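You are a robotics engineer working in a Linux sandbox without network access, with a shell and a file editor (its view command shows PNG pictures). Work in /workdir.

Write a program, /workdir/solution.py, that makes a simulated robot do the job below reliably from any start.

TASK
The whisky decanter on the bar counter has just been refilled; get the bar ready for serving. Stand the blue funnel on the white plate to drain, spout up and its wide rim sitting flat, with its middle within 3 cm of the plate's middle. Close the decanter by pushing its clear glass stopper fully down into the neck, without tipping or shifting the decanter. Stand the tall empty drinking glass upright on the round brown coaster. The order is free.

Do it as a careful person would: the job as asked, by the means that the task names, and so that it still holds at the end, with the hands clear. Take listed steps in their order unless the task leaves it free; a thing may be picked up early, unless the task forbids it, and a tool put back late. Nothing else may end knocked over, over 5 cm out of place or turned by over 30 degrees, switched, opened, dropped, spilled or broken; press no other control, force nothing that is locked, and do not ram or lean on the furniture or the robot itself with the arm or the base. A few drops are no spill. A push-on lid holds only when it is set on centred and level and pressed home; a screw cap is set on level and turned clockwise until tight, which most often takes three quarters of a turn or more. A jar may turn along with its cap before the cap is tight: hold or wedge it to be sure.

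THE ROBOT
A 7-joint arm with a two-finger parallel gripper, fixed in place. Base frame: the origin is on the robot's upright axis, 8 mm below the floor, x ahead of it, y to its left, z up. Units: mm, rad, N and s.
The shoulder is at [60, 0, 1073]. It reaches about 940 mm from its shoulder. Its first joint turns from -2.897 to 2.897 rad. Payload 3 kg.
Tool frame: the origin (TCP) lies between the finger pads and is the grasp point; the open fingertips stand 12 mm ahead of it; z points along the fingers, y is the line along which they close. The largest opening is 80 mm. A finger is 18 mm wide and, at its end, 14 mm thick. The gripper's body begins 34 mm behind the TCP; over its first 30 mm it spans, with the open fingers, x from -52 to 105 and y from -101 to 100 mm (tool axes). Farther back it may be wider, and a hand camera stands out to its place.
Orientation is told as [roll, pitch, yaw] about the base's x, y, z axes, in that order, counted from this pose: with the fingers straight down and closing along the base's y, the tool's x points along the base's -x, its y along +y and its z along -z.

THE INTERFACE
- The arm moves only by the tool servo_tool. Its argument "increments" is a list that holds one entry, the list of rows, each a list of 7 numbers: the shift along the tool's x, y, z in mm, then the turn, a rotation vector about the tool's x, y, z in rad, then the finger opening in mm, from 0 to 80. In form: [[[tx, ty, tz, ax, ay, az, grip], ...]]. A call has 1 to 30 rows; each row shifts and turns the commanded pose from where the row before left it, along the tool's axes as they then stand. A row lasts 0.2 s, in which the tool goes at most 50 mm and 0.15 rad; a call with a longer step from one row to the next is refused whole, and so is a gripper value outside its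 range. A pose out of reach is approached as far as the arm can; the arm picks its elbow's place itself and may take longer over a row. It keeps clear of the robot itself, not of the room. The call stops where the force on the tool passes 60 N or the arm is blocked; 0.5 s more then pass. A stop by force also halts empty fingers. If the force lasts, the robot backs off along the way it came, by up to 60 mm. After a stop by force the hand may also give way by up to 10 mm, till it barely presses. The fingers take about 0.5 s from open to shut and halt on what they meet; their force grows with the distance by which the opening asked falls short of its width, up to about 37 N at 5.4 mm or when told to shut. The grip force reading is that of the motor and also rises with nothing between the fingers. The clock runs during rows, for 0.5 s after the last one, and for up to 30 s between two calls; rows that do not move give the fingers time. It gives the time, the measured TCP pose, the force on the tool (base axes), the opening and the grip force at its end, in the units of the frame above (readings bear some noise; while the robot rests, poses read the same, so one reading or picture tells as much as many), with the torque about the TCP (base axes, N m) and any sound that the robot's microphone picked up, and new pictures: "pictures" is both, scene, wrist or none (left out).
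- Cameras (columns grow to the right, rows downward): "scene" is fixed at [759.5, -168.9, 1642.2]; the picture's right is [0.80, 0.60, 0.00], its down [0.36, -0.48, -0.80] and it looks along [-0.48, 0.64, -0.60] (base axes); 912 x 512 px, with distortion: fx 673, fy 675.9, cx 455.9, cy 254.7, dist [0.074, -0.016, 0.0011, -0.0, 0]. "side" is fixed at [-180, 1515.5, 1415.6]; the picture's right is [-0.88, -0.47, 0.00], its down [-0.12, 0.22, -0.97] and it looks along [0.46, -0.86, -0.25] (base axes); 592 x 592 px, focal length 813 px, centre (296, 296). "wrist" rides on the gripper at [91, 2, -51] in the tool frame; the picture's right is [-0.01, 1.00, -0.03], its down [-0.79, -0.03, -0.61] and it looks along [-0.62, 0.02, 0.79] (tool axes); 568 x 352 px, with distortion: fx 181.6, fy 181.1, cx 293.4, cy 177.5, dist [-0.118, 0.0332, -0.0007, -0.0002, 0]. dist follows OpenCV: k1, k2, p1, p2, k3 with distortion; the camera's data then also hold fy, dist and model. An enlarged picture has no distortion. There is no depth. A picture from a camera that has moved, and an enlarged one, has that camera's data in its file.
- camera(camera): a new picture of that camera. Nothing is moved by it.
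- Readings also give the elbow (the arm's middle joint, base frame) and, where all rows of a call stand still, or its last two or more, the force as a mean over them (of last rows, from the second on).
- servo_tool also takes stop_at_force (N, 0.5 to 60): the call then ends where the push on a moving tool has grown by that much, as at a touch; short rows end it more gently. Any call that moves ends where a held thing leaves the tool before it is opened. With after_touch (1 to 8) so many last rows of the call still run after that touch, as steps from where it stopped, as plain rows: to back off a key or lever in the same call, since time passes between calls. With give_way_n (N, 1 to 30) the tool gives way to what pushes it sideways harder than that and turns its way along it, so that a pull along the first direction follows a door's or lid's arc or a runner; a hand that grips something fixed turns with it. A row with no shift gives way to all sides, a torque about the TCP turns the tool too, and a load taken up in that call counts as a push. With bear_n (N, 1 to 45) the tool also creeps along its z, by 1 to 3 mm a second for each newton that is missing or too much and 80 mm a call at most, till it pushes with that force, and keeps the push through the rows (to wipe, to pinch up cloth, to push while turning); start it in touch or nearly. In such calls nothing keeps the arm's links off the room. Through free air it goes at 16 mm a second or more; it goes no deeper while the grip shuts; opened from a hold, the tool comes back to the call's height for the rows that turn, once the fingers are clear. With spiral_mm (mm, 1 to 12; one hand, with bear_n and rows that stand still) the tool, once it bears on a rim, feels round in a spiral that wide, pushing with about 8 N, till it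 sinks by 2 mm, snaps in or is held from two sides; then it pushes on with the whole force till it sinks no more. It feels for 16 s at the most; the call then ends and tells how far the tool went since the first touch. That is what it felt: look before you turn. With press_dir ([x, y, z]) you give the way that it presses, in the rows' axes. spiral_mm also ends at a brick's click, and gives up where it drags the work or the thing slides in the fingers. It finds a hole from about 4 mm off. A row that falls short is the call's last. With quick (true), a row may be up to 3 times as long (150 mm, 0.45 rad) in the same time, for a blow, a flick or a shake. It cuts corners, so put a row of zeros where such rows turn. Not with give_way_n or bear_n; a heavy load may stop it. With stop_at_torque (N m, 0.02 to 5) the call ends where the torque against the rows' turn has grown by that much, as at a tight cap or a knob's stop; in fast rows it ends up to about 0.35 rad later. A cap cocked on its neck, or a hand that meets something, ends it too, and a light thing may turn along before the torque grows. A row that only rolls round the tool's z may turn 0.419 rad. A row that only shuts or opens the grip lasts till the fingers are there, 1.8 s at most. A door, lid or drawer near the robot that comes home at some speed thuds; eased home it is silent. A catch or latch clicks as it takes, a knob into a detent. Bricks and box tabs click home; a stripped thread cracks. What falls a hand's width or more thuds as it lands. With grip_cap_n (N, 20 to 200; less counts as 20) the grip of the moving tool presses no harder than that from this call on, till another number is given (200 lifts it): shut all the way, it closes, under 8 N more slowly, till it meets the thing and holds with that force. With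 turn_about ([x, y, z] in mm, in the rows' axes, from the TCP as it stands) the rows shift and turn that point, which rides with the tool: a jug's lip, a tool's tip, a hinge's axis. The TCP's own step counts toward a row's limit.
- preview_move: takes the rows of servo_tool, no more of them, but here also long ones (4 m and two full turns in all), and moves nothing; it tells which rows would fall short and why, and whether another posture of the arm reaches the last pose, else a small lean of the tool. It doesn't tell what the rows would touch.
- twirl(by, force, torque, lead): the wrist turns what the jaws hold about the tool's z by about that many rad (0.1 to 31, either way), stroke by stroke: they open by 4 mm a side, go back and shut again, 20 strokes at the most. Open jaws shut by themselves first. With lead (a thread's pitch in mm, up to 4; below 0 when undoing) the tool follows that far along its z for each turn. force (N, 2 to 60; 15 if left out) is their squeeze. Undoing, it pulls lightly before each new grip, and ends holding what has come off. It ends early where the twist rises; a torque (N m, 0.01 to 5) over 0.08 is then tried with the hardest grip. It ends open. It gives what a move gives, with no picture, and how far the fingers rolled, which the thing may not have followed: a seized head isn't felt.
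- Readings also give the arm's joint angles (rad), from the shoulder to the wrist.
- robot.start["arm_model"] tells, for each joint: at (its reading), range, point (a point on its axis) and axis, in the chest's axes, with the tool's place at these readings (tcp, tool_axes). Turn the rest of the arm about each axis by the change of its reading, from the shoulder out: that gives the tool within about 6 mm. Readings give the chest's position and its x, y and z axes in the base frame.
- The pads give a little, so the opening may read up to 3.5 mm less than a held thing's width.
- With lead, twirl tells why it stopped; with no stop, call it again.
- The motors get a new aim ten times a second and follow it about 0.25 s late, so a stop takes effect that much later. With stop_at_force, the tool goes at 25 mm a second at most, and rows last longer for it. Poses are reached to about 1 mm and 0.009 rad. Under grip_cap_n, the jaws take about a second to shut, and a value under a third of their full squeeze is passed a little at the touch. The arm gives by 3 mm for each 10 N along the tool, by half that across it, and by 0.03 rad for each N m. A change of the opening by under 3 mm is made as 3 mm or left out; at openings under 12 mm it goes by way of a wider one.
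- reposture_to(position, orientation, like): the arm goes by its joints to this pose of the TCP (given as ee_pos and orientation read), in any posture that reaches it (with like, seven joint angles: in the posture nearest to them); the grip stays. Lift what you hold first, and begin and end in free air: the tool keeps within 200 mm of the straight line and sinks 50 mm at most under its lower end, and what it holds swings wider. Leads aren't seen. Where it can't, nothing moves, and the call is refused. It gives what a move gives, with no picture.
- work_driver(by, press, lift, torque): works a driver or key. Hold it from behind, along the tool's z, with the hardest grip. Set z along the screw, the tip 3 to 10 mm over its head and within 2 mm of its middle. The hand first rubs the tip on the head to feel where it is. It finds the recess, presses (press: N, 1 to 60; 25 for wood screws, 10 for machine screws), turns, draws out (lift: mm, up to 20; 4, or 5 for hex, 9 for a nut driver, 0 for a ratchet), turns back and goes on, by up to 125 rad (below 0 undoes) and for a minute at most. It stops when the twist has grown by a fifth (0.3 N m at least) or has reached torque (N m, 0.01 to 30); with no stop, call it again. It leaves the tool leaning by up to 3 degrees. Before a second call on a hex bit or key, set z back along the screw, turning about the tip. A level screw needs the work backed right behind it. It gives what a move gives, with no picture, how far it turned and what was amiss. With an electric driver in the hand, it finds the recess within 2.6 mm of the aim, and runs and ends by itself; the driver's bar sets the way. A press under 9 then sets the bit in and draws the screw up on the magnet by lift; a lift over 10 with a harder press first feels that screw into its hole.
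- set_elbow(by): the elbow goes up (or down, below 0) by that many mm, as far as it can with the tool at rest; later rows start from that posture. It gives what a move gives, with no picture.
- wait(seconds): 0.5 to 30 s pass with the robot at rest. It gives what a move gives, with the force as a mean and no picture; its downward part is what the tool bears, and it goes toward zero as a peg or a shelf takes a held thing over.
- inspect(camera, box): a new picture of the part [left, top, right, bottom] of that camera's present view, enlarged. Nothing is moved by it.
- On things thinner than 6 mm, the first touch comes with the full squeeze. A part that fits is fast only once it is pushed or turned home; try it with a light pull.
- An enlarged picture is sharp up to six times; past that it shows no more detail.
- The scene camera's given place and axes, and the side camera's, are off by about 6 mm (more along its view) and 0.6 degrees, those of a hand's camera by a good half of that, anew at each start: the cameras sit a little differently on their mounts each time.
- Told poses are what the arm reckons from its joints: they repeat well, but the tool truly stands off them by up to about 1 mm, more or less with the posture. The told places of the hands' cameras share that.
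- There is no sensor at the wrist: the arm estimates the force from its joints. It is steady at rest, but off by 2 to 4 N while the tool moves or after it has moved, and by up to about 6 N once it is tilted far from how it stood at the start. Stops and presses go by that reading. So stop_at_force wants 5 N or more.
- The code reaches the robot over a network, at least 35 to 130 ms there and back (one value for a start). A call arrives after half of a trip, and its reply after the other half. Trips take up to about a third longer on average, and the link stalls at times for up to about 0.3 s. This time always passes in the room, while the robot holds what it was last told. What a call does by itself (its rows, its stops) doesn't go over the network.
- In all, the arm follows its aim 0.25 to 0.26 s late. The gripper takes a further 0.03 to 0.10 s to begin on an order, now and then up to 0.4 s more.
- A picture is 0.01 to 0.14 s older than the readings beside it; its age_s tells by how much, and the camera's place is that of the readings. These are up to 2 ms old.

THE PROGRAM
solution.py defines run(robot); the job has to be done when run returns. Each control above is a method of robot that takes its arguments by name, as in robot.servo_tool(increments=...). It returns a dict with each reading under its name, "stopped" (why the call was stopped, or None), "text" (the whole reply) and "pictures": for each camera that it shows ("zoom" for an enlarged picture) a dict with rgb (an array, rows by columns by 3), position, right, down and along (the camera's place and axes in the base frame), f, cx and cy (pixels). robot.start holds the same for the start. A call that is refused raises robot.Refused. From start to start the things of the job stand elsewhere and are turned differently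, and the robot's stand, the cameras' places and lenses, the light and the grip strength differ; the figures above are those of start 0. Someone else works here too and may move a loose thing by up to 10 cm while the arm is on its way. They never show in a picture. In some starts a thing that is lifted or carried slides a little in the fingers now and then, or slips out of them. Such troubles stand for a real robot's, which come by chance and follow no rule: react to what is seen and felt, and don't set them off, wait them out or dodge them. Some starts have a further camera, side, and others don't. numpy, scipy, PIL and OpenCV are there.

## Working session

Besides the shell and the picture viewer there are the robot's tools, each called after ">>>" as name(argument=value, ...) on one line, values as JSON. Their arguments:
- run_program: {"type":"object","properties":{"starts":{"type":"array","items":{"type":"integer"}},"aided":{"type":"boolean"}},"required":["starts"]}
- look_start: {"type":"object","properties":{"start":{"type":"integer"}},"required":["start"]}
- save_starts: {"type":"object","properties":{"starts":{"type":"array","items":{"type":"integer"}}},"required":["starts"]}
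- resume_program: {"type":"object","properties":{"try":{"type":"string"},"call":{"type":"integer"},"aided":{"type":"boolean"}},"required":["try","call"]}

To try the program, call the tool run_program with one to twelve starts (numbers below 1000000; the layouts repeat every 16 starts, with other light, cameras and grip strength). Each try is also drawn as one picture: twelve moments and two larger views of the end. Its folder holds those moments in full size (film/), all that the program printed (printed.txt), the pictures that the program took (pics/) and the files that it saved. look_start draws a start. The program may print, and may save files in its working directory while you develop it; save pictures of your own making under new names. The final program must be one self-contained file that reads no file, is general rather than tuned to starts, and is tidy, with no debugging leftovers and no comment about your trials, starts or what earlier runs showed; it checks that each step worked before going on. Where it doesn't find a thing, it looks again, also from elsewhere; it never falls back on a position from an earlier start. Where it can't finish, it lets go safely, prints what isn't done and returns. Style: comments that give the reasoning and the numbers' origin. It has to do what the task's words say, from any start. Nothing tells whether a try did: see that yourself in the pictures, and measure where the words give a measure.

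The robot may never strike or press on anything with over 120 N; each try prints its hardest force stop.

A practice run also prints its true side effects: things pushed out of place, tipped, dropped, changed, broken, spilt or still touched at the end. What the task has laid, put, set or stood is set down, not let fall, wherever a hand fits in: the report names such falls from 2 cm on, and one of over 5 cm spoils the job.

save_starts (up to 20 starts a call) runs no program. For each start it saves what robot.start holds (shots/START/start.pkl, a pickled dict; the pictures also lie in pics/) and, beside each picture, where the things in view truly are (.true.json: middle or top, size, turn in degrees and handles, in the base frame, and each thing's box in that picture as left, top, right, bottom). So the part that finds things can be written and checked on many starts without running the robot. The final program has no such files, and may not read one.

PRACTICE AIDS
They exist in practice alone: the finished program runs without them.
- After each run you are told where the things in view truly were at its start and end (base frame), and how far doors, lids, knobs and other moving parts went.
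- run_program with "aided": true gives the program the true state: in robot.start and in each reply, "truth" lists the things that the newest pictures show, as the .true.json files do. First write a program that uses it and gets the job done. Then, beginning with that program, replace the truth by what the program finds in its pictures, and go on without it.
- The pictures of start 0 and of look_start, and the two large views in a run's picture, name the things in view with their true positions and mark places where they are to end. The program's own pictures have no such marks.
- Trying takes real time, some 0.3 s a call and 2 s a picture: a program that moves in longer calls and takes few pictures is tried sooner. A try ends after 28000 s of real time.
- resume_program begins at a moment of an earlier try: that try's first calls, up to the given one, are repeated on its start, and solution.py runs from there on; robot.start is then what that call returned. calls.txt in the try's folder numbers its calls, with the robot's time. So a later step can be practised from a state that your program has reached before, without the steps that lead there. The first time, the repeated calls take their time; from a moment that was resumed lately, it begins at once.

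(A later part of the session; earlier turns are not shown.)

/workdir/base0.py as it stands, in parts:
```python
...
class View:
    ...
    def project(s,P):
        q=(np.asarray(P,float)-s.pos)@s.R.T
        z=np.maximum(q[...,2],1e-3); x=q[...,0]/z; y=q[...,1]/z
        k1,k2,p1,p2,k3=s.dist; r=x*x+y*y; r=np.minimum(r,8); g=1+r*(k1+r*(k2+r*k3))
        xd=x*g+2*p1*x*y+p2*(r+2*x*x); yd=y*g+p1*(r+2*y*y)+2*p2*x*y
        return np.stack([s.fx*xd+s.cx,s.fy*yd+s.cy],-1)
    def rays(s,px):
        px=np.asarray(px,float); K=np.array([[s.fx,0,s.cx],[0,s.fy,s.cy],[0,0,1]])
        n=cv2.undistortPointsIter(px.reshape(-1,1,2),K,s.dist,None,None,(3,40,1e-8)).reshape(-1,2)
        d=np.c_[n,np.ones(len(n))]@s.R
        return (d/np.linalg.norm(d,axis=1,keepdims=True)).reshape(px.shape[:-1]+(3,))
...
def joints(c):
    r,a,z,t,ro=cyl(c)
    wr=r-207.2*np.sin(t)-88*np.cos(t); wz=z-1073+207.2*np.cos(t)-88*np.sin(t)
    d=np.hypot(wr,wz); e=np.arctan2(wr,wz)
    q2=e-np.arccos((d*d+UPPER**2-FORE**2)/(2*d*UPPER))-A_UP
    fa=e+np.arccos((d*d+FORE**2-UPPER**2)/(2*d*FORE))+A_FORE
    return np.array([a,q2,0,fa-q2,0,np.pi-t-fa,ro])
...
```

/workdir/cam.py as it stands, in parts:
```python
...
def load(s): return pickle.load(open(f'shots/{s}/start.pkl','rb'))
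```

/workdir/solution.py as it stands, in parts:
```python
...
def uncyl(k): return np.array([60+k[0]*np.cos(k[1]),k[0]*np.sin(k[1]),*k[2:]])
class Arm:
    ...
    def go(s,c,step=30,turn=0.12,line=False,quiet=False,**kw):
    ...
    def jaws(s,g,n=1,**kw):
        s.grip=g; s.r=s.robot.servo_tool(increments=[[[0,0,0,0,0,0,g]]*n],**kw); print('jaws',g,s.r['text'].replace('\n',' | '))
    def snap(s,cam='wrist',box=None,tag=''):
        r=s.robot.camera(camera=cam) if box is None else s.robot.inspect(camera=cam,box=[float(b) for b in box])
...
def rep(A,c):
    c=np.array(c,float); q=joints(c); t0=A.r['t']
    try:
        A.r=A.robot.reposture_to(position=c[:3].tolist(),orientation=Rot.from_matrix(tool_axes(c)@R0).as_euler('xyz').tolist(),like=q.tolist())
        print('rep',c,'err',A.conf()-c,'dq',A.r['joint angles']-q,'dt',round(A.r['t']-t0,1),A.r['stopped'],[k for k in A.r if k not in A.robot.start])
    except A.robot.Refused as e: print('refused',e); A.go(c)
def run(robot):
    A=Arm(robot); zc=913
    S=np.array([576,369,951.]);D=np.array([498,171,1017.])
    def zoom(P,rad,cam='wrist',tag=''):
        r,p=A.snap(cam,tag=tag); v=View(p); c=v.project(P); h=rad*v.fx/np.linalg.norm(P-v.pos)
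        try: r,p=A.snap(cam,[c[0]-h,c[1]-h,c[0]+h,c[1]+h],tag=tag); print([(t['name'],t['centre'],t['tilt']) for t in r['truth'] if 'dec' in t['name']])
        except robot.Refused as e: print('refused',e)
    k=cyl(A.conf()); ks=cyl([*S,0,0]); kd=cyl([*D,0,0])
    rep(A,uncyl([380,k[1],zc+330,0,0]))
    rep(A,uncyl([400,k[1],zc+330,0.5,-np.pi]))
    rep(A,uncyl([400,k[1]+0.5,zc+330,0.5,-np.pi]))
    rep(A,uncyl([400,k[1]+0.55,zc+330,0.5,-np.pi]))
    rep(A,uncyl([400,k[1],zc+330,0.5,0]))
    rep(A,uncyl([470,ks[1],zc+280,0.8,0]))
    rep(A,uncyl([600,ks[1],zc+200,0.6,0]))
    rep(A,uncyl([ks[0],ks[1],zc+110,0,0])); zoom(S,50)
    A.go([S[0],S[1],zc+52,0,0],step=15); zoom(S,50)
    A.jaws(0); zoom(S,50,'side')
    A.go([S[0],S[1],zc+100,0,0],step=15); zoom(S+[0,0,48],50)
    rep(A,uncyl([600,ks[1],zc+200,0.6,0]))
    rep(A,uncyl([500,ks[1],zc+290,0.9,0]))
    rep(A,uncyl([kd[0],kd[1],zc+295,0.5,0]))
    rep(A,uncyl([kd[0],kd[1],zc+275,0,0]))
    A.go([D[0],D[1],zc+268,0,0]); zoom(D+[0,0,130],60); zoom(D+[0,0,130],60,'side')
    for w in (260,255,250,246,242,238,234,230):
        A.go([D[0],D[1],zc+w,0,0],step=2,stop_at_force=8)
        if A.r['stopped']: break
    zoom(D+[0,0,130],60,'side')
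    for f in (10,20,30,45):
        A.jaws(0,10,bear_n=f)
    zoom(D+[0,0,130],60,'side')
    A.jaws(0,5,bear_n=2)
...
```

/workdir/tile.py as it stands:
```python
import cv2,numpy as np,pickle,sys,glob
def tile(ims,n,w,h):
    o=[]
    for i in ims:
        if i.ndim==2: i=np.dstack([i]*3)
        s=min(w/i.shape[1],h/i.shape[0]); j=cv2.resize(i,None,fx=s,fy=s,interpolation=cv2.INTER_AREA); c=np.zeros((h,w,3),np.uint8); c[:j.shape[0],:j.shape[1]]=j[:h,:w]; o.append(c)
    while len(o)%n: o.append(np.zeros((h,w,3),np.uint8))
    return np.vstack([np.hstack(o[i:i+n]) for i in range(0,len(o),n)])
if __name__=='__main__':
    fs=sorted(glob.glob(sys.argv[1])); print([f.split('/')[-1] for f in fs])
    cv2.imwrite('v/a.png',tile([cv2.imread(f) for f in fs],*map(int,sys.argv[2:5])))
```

```bash
cd /workdir; sed 's/| joint angles.*//' runs/004_start3/printed.txt | head -22 | cut -c1-220; python3 tile.py 'runs/004_start3/pics/*zoom.png' 5 360 300
```

```text
rep [ 320.02  277.11 1243.      0.      0.  ] err [-0.02 -0.01  0.    0.   -0.  ] dq [-0.03 -0.    0.02  0.    0.01 -0.01 -0.01] dt 1.9 None []
rep [ 333.7   291.7  1243.      0.5    -3.14] err [-0.2 -0.1  0.1 -0.   0. ] dq [ 0.03  0.   -0.02 -0.   -0.02  0.    0.02] dt 4.9 None []
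rep [ 160.35  387.21 1243.      0.5    -3.14] err [-0.15  0.19 -0.5   0.    0.01] dq [ 0.01 -0.   -0.01  0.   -0.02 -0.    0.02] dt 1.6 None []
rep [ 140.87  391.74 1243.      0.5    -3.14] err [ 0.33 -0.34 -0.1   0.   -0.  ] dq [ 0. -0.  0.  0. -0. -0. -0.] dt 0.9 None []
rep [ 333.7  291.7 1243.     0.5    0. ] err [-0.5  0.1  0.5  0.  -0. ] dq [-0.02 -0.    0.01 -0.    0.01  0.   -0.01] dt 4.9 None []
rep [ 442.3   273.39 1193.      0.8     0.  ] err [-0.    0.51  0.    0.   -0.  ] dq [ 0.01  0.   -0.01  0.   -0.01 -0.    0.  ] dt 1.7 None []
rep [ 548.05  349.01 1113.      0.6     0.  ] err [ 0.05 -0.71 -0.1   0.   -0.  ] dq [ 0.    0.   -0.    0.    0.01 -0.   -0.01] dt 1.6 None []
rep [ 576.  369. 1023.    0.    0.] err [-0.4  0.  -0.6  0.  -0. ] dq [-0.   -0.    0.01  0.   -0.   -0.    0.  ] dt 1.8 None []
[('crystal decanter', [498.0, 171.0, 1017.0], 0), ('decanter stopper', [576.0, 369.0, 951.0], 0)]
go [576. 369. 965.   0.   0.] err [ 0.2  0.2  0.   0.  -0. ] q [0.613, 0.368, 0.009, 1.852, -0.005, 0.922, 0.002] F [0.3, 0.6, 0.3] t 20.8 gap 80.1
[('crystal decanter', [498.0, 171.0, 1017.0], 0), ('decanter stopper', [576.0, 369.0, 951.0], 0)]
jaws 0 t: 22.7 | ee_pos: [576.3, 369.1, 965.3] | orientation: [-0.002, -0.002, 0.616] | force: [0.0, 0.2, -0.5] | mean force: [0.02, 0.21, -0.41] | moment: [0.05, -0.02, 0.17] | finger_gap: 47.8 | gripper_force: 55.2 
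[('crystal decanter', [498.0, 171.0, 1017.0], 0), ('decanter stopper', [576.0, 369.0, 951.0], 0)]
go [ 576.  369. 1013.    0.    0.] err [-0.2   0.   -0.5  -0.01 -0.  ] q [0.607, 0.314, 0.014, 1.801, -0.003, 1.033, -0.002] F [-1.2, 0.5, -2.6] t 24.3 gap 47.8
[('crystal decanter', [498.0, 171.0, 1017.0], 0), ('decanter stopper', [576.0, 369.0, 998.0], 0)]
rep [ 548.05  349.01 1113.      0.6     0.  ] err [ 20.45  14.69 -44.5   -0.28  -0.  ] dq [-0.03  0.19  0.03 -0.25  0.01  0.34 -0.01] dt 1.6 the held thing left the tool; the commanded pose is now the measured one []
rep [ 466.71  290.84 1203.      0.9     0.  ] err [-0.21 -0.44  0.    0.    0.  ] dq [-0.02 -0.    0.02  0.    0.05 -0.   -0.03] dt 2.0 None []
rep [ 498.   171.  1208.     0.5    0. ] err [ 0.1 -0.4  0.1  0.  -0. ] dq [ 0. -0. -0. -0.  0. -0. -0.] dt 1.6 None []
rep [ 498.  171. 1188.    0.    0.] err [ 0.1  0.3  0.2  0.  -0. ] dq [-0. -0.  0.  0.  0. -0. -0.] dt 1.6 None []
go [ 498.  171. 1181.    0.    0.] err [-0.2 -0.5 -0.5  0.  -0. ] q [0.368, -0.288, 0.002, 2.101, 0.003, 1.328, -0.003] F [-0.8, 1.0, -0.5] t 31.9 gap 0.0
[('crystal decanter', [498.0, 171.0, 1017.0], 0), ('decanter stopper', [579.0, 373.0, 951.0], 0)]
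[('crystal decanter', [498.0, 171.0, 1017.0], 0), ('decanter stopper', [579.0, 373.0, 951.0], 0)]
['013_zoom.png', '016_zoom.png', '019_zoom.png', '023_zoom.png', '031_zoom.png', '033_zoom.png', '045_zoom.png', '053_zoom.png', '059_zoom.png', '061_zoom.png']
```

View /workdir/v/a.png

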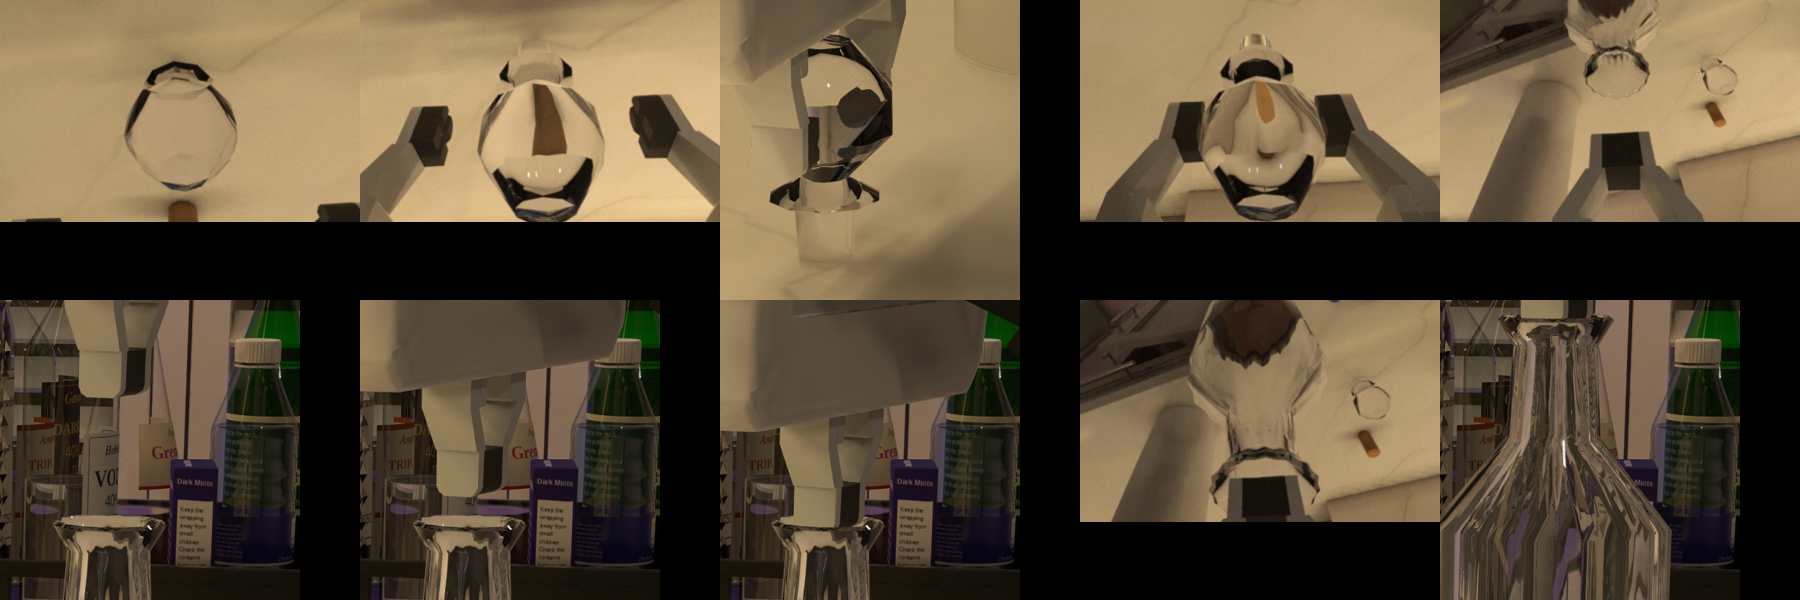

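```bash
cd /workdir; python3 - <<'E'
s=open('solution.py').read()
s=s.replace("""    rep(A,uncyl([400,k[1],zc+330,0.5,-np.pi]))
    rep(A,uncyl([400,k[1]+0.5,zc+330,0.5,-np.pi]))
    rep(A,uncyl([400,k[1]+0.55,zc+330,0.5,-np.pi]))
    rep(A,uncyl([400,k[1],zc+330,0.5,0]))
""","")
s=s.replace("    A.go([D[0],D[1],zc+268,0,0]);","    if A.r['finger_gap']<30: print('lost'); return\n    A.go([D[0],D[1],zc+268,0,0]);")
s=s.replace("s.r['text'].replace('\\n',' | ')","s.r['text'].replace('\\n',' | ').split('joint angles')[0],s.r['stopped'],[k for k in s.r if k not in s.robot.start]")
open('solution.py','w').write(s)
E
```

```text
(no output)
```

>>> run_program(starts=[3,19], aided=true)

```text
start 3: the program ran to its end; ended at 44 s after 46 calls; force stops 0; side effects: none; picture: runs/005_start3/film.png
truly, at the start (base frame, mm): funnel middle [410.0, 299.0, 976.0], turned -24.0 degrees; side plate middle [237.0, 559.0, 923.0], turned 32.0 degrees; crystal decanter middle [498.0, 171.0, 1017.0], turned -140.0 degrees; highball glass middle [487.0, 546.0, 986.0], turned 135.0 degrees; coaster middle [344.0, 742.0, 917.0], turned -161.0 degrees; decanter stopper middle [576.0, 369.0, 951.0], turned -51.0 degrees
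truly, at the end (base frame, mm): funnel middle [410.0, 299.0, 976.0], turned -24.0 degrees; side plate middle [237.0, 559.0, 923.0], turned 32.0 degrees; crystal decanter middle [498.0, 171.0, 1017.0], turned -140.0 degrees; highball glass middle [487.0, 546.0, 986.0], turned 135.0 degrees; coaster middle [344.0, 742.0, 917.0], turned -161.0 degrees; decanter stopper middle [498.0, 171.0, 1136.0], turned -66.0 degrees; kitchen roll middle [755.0, 130.0, 1028.0], turned -45.0 degrees; wine cork middle [675.0, 436.0, 935.0], turned -51.0 degrees
truly, parts that move: left bar cabinet drawer slides from 0 (shut) to 408 (open) mm: 0 at the start, 0 to 0 on the way, 0 at the end
manded pose now lies on the row's line, as far along as the tool got
go [ 498.  171. 1147.    0.    0.] err [ 0.4 -0.1  4.4 -0.  -0. ] q [0.363, -0.279, 0.005, 2.166, 0.007, 1.257, -0.009] F [-0.4, 1.0, -1.5] t 29.0 gap 47.8
[('crystal decanter', [498.0, 171.0, 1017.0], 0), ('decanter stopper', [498.0, 171.0, 1137.0], 0)]
jaws 0 t: 31.8 | ee_pos: [498.9, 170.9, 1150.1] | orientation: [0.0, -0.003, 0.375] | force: [-1.8, 0.5, 8.3] | mean force: [-1.68, 0.57, 7.63] | moment: [-0.06, -0.08, 0.03] | finger_gap: 47.8 | gripper_force: 54.9 |  None ['mean force', "joints allow a turn about the tool's z of", 'heard']
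jaws 0 t: 34.3 | ee_pos: [499.0, 170.9, 1150.1] | orientation: [0.002, -0.003, 0.375] | force: [-4.1, -0.2, 17.8] | mean force: [-3.92, -0.01, 17.5] | moment: [-0.1, 0.03, 0.03] | finger_gap: 47.8 | gripper_force: 54.9 |  None ['mean force', "joints allow a turn about the tool's z of"]
jaws 0 t: 36.9 | ee_pos: [499.0, 170.9, 1150.1] | orientation: [0.002, -0.007, 0.375] | force: [-1.8, 0.3, 29.2] | mean force: [-1.85, 0.39, 27.74] | moment: [-0.07, 0.2, 0.04] | finger_gap: 47.8 | gripper_force: 55.1 |  None ['mean force', "joints allow a turn about the tool's z of"]
jaws 0 t: 39.5 | ee_pos: [499.0, 170.9, 1150.1] | orientation: [0.002, -0.012, 0.375] | force: [-3.5, -0.3, 42.9] | mean force: [-3.4, -0.41, 42.11] | moment: [-0.1, 0.24, 0.05] | finger_gap: 47.8 | gripper_force: 54.7 |  None ['mean force', "joints allow a turn about the tool's z of"]
[('crystal decanter', [499.0, 171.0, 1017.0], 0), ('decanter stopper', [499.0, 171.0, 1136.0], 0)]
jaws 0 t: 41.3 | ee_pos: [498.5, 170.8, 1150.1] | orientation: [0.002, -0.009, 0.375] | force: [-1.9, 0.4, 1.2] | mean force: [-0.71, 0.65, 9.18] | moment: [0.13, -0.48, 0.09] | finger_gap: 47.8 | gripper_force: 54.8 |  None ['mean force', "joints allow a turn about the tool's z of"]
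jaws 80 t: 42.3 | ee_pos: [498.3, 170.7, 1148.1] | orientation: [0.002, -0.002, 0.375] | force: [0.7, 0.0, -1.0] | mean force: [-0.19, 0.09, -0.27] | moment: [0.12, -0.06, 0.15] | finger_gap: 79.8 | gripper_force: 0.0 |  None ['mean force', "joints allow a turn about the tool's z of"]
go [ 498.  171. 1213.    0.    0.] err [ 0.3 -0.3  0.3  0.  -0. ] q [0.356, -0.286, 0.012, 2.016, 0.005, 1.41, -0.007] F [-0.5, 0.7, -0.3] t 43.5 gap 79.8
[('crystal decanter', [498.0, 171.0, 1017.0], 0), ('decanter stopper', [498.0, 171.0, 1136.0], 0)]
[('crystal decanter', [498.0, 171.0, 1017.0], 0), ('decanter stopper', [498.0, 171.0, 1136.0], 0)]

start 19: the program ran to its end; ended at 45 s after 47 calls; force stops 0; side effects: none; picture: runs/005_start19/film.png
truly, at the start (base frame, mm): funnel middle [410.0, 299.0, 976.0], turned -24.0 degrees; side plate middle [237.0, 559.0, 923.0], turned 32.0 degrees; crystal decanter middle [498.0, 171.0, 1017.0], turned -140.0 degrees; highball glass middle [487.0, 546.0, 986.0], turned 135.0 degrees; coaster middle [344.0, 742.0, 917.0], turned -161.0 degrees; decanter stopper middle [576.0, 369.0, 951.0], turned -51.0 degrees; whisky tumbler middle [528.0, 588.0, 1451.0], turned -56.0 degrees; kitchen roll middle [755.0, 130.0, 1028.0], turned -45.0 degrees
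truly, at the end (base frame, mm): funnel middle [410.0, 299.0, 976.0], turned -24.0 degrees; side plate middle [237.0, 559.0, 923.0], turned 32.0 degrees; crystal decanter middle [498.0, 171.0, 1017.0], turned -140.0 degrees; highball glass middle [487.0, 546.0, 986.0], turned 135.0 degrees; coaster middle [344.0, 742.0, 917.0], turned -161.0 degrees; decanter stopper middle [498.0, 171.0, 1136.0], turned -66.0 degrees; kitchen roll middle [755.0, 130.0, 1028.0], turned -45.0 degrees; wine cork middle [675.0, 436.0, 935.0], turned -51.0 degrees
truly, parts that move: left bar cabinet drawer slides from 0 (shut) to 408 (open) mm: 0 at the start, 0 to 0 on the way, 0 at the end
he commanded pose now lies on the row's line, as far along as the tool got
go [ 498.  171. 1143.    0.    0.] err [-0.3  -0.1   7.4  -0.    0.01] q [0.365, -0.279, 0.009, 2.169, 0.0, 1.255, 0.007] F [0.0, 0.6, 3.2] t 30.2 gap 47.9
[('crystal decanter', [498.0, 171.0, 1017.0], 0), ('decanter stopper', [498.0, 171.0, 1138.0], 0)]
jaws 0 t: 33.1 | ee_pos: [497.7, 171.0, 1150.3] | orientation: [-0.002, 0.0, 0.367] | force: [0.3, 0.4, 9.4] | mean force: [0.21, 0.47, 8.63] | moment: [-0.18, 0.17, 0.26] | finger_gap: 47.9 | gripper_force: 68.0 |  None ['mean force', "joints allow a turn about the tool's z of"]
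jaws 0 t: 35.7 | ee_pos: [497.8, 171.2, 1150.1] | orientation: [-0.004, -0.007, 0.366] | force: [0.3, 0.5, 18.9] | mean force: [-0.3, 0.48, 18.05] | moment: [-0.11, 0.18, 0.28] | finger_gap: 47.9 | gripper_force: 68.4 |  None ['mean force', "joints allow a turn about the tool's z of"]
jaws 0 t: 38.3 | ee_pos: [497.7, 171.2, 1149.1] | orientation: [-0.002, -0.009, 0.366] | force: [-0.8, 0.1, 28.8] | mean force: [-0.84, 0.22, 27.96] | moment: [-0.13, 0.15, 0.24] | finger_gap: 47.9 | gripper_force: 68.0 |  None ['mean force', "joints allow a turn about the tool's z of", 'heard']
jaws 0 t: 40.9 | ee_pos: [497.7, 171.3, 1149.0] | orientation: [-0.002, -0.012, 0.366] | force: [-2.7, -0.7, 44.2] | mean force: [-2.45, -0.56, 43.12] | moment: [-0.16, 0.25, 0.24] | finger_gap: 47.9 | gripper_force: 67.6 |  None ['mean force', "joints allow a turn about the tool's z of"]
[('crystal decanter', [498.0, 171.0, 1017.0], 0), ('decanter stopper', [498.0, 171.0, 1136.0], 1)]
jaws 0 t: 42.7 | ee_pos: [497.6, 171.0, 1149.0] | orientation: [0.001, -0.002, 0.365] | force: [-1.4, -0.4, 0.9] | mean force: [0.03, 0.15, 9.22] | moment: [0.03, -0.16, 0.23] | finger_gap: 47.9 | gripper_force: 67.5 |  None ['mean force', "joints allow a turn about the tool's z of"]
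jaws 80 t: 43.7 | ee_pos: [497.7, 171.0, 1149.0] | orientation: [0.0, 0.007, 0.365] | force: [-0.5, 0.2, 0.3] | mean force: [-0.78, 0.05, 0.43] | moment: [-0.19, 0.06, 0.2] | finger_gap: 79.9 | gripper_force: 0.0 |  None ['mean force', "joints allow a turn about the tool's z of"]
go [ 498.  171. 1213.    0.    0.] err [-0.8 -0.1 -0.4  0.  -0. ] q [0.36, -0.29, 0.01, 2.019, 0.005, 1.41, -0.005] F [-0.6, -0.3, -0.9] t 44.9 gap 79.9
[('crystal decanter', [498.0, 171.0, 1017.0], 0), ('decanter stopper', [498.0, 171.0, 1136.0], 0)]
[('crystal decanter', [498.0, 171.0, 1017.0], 0), ('decanter stopper', [498.0, 171.0, 1136.0], 0)]
```

```bash
cd /workdir; grep -A16 STOP runs/005_start19/printed.txt | cut -c1-220 | grep -v -E 'chest|elbow|joint'; grep -i -E 'heard|click' runs/005_start*/calls.txt runs/004*/calls.txt| head; head -5 runs/005_start19/calls.txt | cut -c1-200; python3 tile.py 'runs/005_start3/pics/0[2-9]*zoom.png' 4 450 380
```

```text
STOP t: 30.2
ee_pos: [497.7, 170.9, 1150.4]
orientation: [-0.004, 0.002, 0.365]
force: [0.0, 0.6, 3.2]
moment: [-0.19, 0.09, 0.26]
finger_gap: 47.9
gripper_force: 68.1
stopped in row 4: the force on the tool changed by as much as was asked; the commanded pose now lies on the row's line, as far along as the tool got
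go [ 498.  171. 1143.    0.    0.] err [-0.3  -0.1   7.4  -0.    0.01] q [0.365, -0.279, 0.009, 2.169, 0.0, 1.255, 0.007] F [0.0, 0.6, 3.2] t 30.2 gap 47.9
[('crystal decanter', [498.0, 171.0, 1017.0], 0), ('decanter stopper', [498.0, 171.0, 1138.0], 0)]
jaws 0 t: 33.1 | ee_pos: [497.7, 171.0, 1150.3] | orientation: [-0.002, 0.0, 0.367] | force: [0.3, 0.4, 9.4] | mean force: [0.21, 0.47, 8.63] | moment: [-0.18, 0.17, 0.26] | finger_gap: 47.9 | gripper_force: 68.0 |  None
jaws 0 t: 35.7 | ee_pos: [497.8, 171.2, 1150.1] | orientation: [-0.004, -0.007, 0.366] | force: [0.3, 0.5, 18.9] | mean force: [-0.3, 0.48, 18.05] | moment: [-0.11, 0.18, 0.28] | finger_gap: 47.9 | gripper_force: 68.4 | 
1 1.6 s reposture_to
2 4.1 s reposture_to
3 5.8 s reposture_to
4 7.7 s reposture_to
5 7.8 s camera
['025_zoom.png', '027_zoom.png', '038_zoom.png', '046_zoom.png', '051_zoom.png', '053_zoom.png']
```

View /workdir/v/a.png

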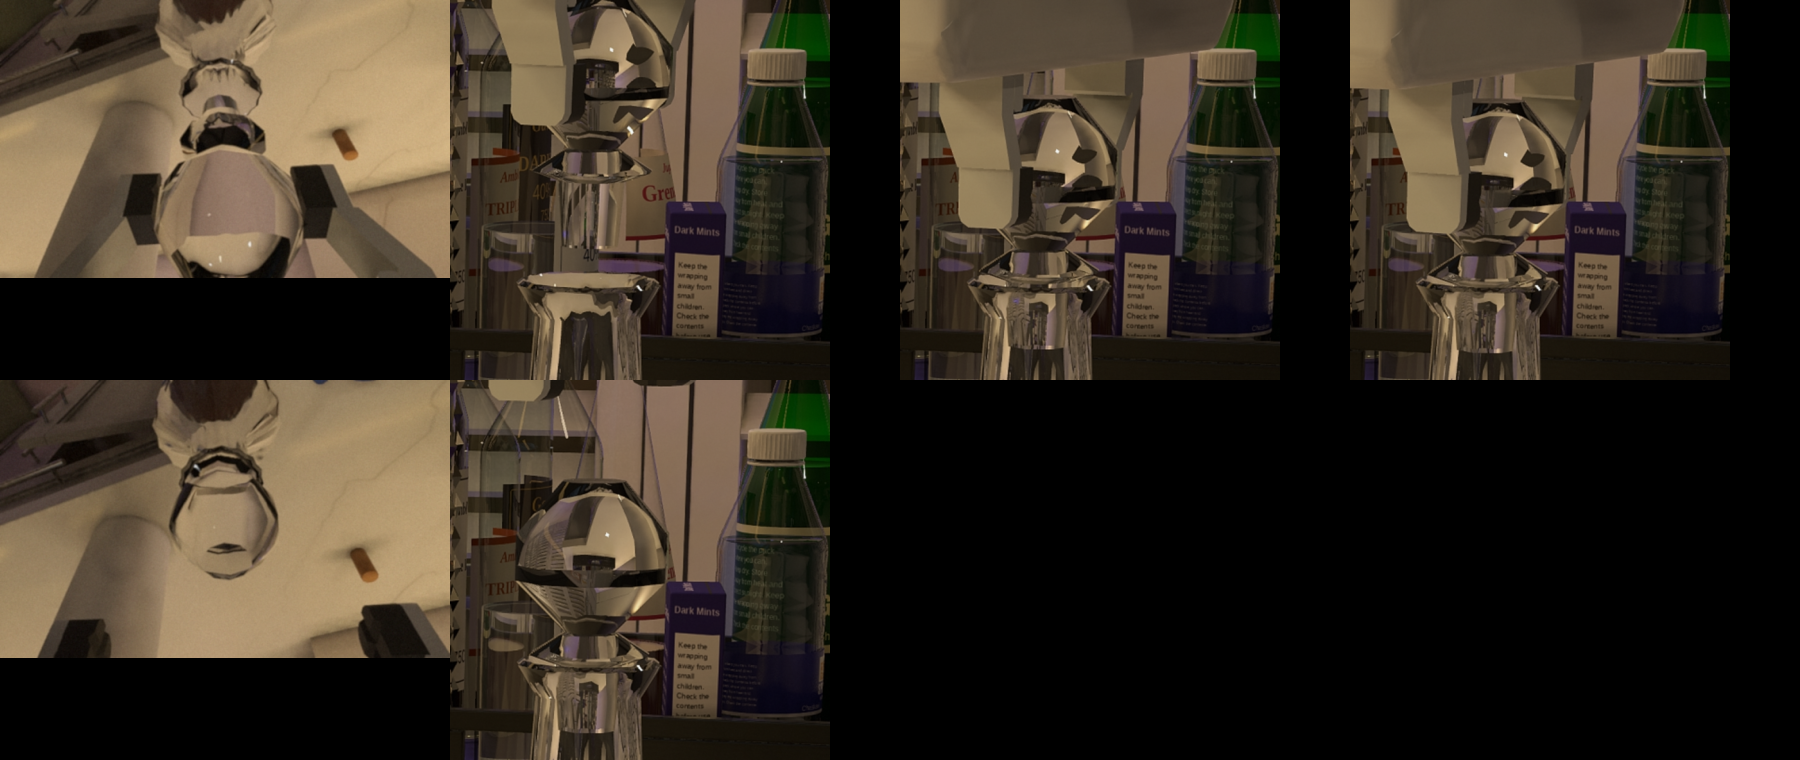

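```bash
cd /workdir; mkdir -p src; cat > t1.py <<'E'
exec(open('base0.py').read())
L=pickle.load(open('runs/005_start19/log.pkl','rb'))
print([l['read'].get('heard') for l in L])
# pixel-centre convention: warp each zoom onto its full picture and measure the shift
for f in ['runs/003_start3/log.pkl','runs/005_start19/log.pkl']:
  L=pickle.load(open(f,'rb'))
  for a,b in zip(L,L[1:]):
    if b['box'] is None: continue
    va,vb=View(a['pic']),View(b['pic'])
    g=np.stack(np.meshgrid(np.arange(vb.w),np.arange(vb.h)),-1).astype(float)
    m=va.project(vb.pos+300*vb.rays(g+0.5)).astype(np.float32)
    w=cv2.remap(va.rgb[...,1].astype(np.float32),m[...,0],m[...,1],cv2.INTER_CUBIC); k=vb.fx/va.fx
    z=cv2.GaussianBlur(vb.rgb[...,1].astype(np.float32),(0,0),0.6*k)
    M=np.eye(2,3,dtype=np.float32)
    try: cc,M=cv2.findTransformECC(z,w,M,cv2.MOTION_AFFINE)
    except: continue
    c=np.array([vb.w/2,vb.h/2]); print(a['cam'],round(k,1),round(cc,3),(M[:,:2]@c+M[:,2]-c)/k,(np.diag(M)-1)*100,(w.mean()/z.mean()).round(3))
q0=np.array([0.607, 0.314, 0.014, 1.801, -0.003, 1.033, -0.002]);q1=joints([548.05,349.01,1113,0.6,0]);print(q0-q1)
E
python3 t1.py; python3 -c "
from cam import *
import glob
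print(sorted(load(d.split('/')[1])['pictures']['wrist']['f'] for d in glob.glob('shots/*')))
print([load(s)['pictures']['wrist']['dist'][:2].tolist() for s in range(16)])
"
```

```text
[None, None, None, None, None, None, None, None, None, None, None, None, None, None, None, None, None, None, None, None]
side 12.4 0.958 [-0.59 -0.59] [-1.12 -0.81] 1.162
side 11.9 0.966 [-0.45 -0.53] [1.4  0.31] 1.192
side 6.1 0.97 [-0.53 -0.74] [-0.34 -0.14] 1.114
side 6.8 0.994 [-0.58 -0.34] [-0.39 -1.02] 1.148
side 4.0 0.996 [-0.55 -0.38] [ 0.27 -0.09] 1.107
scene 7.0 0.975 [-0.43 -0.43] [-0.04 -0.12] 1.157
scene 5.0 0.995 [-0.44 -0.43] [-0.   -0.09] 1.169
wrist 8.5 0.904 [-0.83 -0.63] [-0.19  5.27] 1.296
wrist 7.1 0.958 [-0.77 -0.72] [-0.25 -0.83] 1.188
wrist 3.1 0.978 [-0.68 -0.67] [-0.01 -0.12] 1.099
wrist 3.7 0.991 [-0.52 -0.63] [0.36 0.87] 1.025
wrist 3.4 0.992 [-0.68 -0.71] [ 0.06 -0.2 ] 1.134
wrist 3.1 0.984 [-0.66 -0.64] [-0.09  0.08] 1.125
wrist 2.1 0.992 [-0.63 -0.83] [-0.24 -0.38] 1.005
side 10.8 0.953 [-0.58 -0.45] [ 0.73 -0.18] 1.172
wrist 2.1 0.991 [-0.66 -0.59] [-0.04 -0.  ] 1.012
wrist 2.0 0.993 [-0.57 -0.61] [-0.05  0.06] 0.992
side 8.3 0.964 [-0.56 -0.56] [ 0.25 -0.16] 1.159
side 8.3 0.975 [-0.52 -0.52] [ 0.26 -0.34] 1.154
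side 8.3 0.975 [-0.52 -0.51] [ 0.18 -0.33] 1.16
wrist 2.5 0.994 [-0.58 -0.57] [-0.1   0.19] 0.967
side 8.3 0.963 [-0.5  -0.57] [0.29 0.31] 1.168
[-0.01  0.41  0.01 -0.5  -0.    0.7  -0.  ]
[141.2, 149.7, 152.9, 160.1, 160.7, 163.9, 169.2, 172.5, 172.6, 172.8, 174.0, 174.9, 175.2, 176.4, 177.7, 177.7, 177.8, 178.2, 178.2, 180.4, 181.6, 182.0, 184.4, 187.6, 187.9, 188.7, 192.9, 193.6, 195.3, 195.5, 196.9, 199.3, 200.6, 209.7, 249.9, 251.1]
[[-0.118, 0.0332], [-0.087, 0.0249], [-0.1371, 0.0463], [-0.0848, 0.0385], [-0.1415, 0.0375], [-0.0865, 0.0222], [-0.0827, 0.0129], [-0.0682, 0.0278], [-0.1166, 0.0263], [-0.074, -0.0003], [-0.072, 0.0139], [-0.11, 0.0137], [-0.0652, 0.011], [-0.1378, 0.0376], [-0.1224, 0.0125], [-0.0953, 0.0076]]
```

```bash
cd /workdir; ls . src runs; cat > t2.py <<'E'
from cam import *
from tile import tile
F={12:((427.2,522),-89.53,923),5:((38.5,457.2),-39.16,918),2:((50.8,654),-48.82,912),15:((370.6,494.2),-87.52,913)}
out=[]
for s,c in[(12,'wrist'),(2,'wrist'),(2,'scene'),(28,'wrist')]:
    o,y,z=F[s%16];y=np.radians(y);v=View(load(s)['pictures'][c])
    U,V=np.meshgrid(np.arange(-100,1300,2.),np.arange(700,-100,-2.))
    P=np.stack([o[0]+U*np.cos(y)-V*np.sin(y),o[1]+U*np.sin(y)+V*np.cos(y),U*0+z],-1)
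    m=v.project(P).astype(np.float32);im=cv2.remap(v.rgb[...,::-1],m[...,0],m[...,1],cv2.INTER_LINEAR)
    im[::50,::4]=(0,255,0);im[::4,::50]=(0,255,0);out.append(im)
cv2.imwrite('v/a.png',tile(out,2,700,400))
E
python3 t2.py
```

```text
.:
base0.py
cam.py
mont.py
pics
room.py
runs
shots
solution.py
src
start0
t1.py
tile.py
tr.py
v

runs:
003_start3
004_start3
005_start19
005_start3

src:
```

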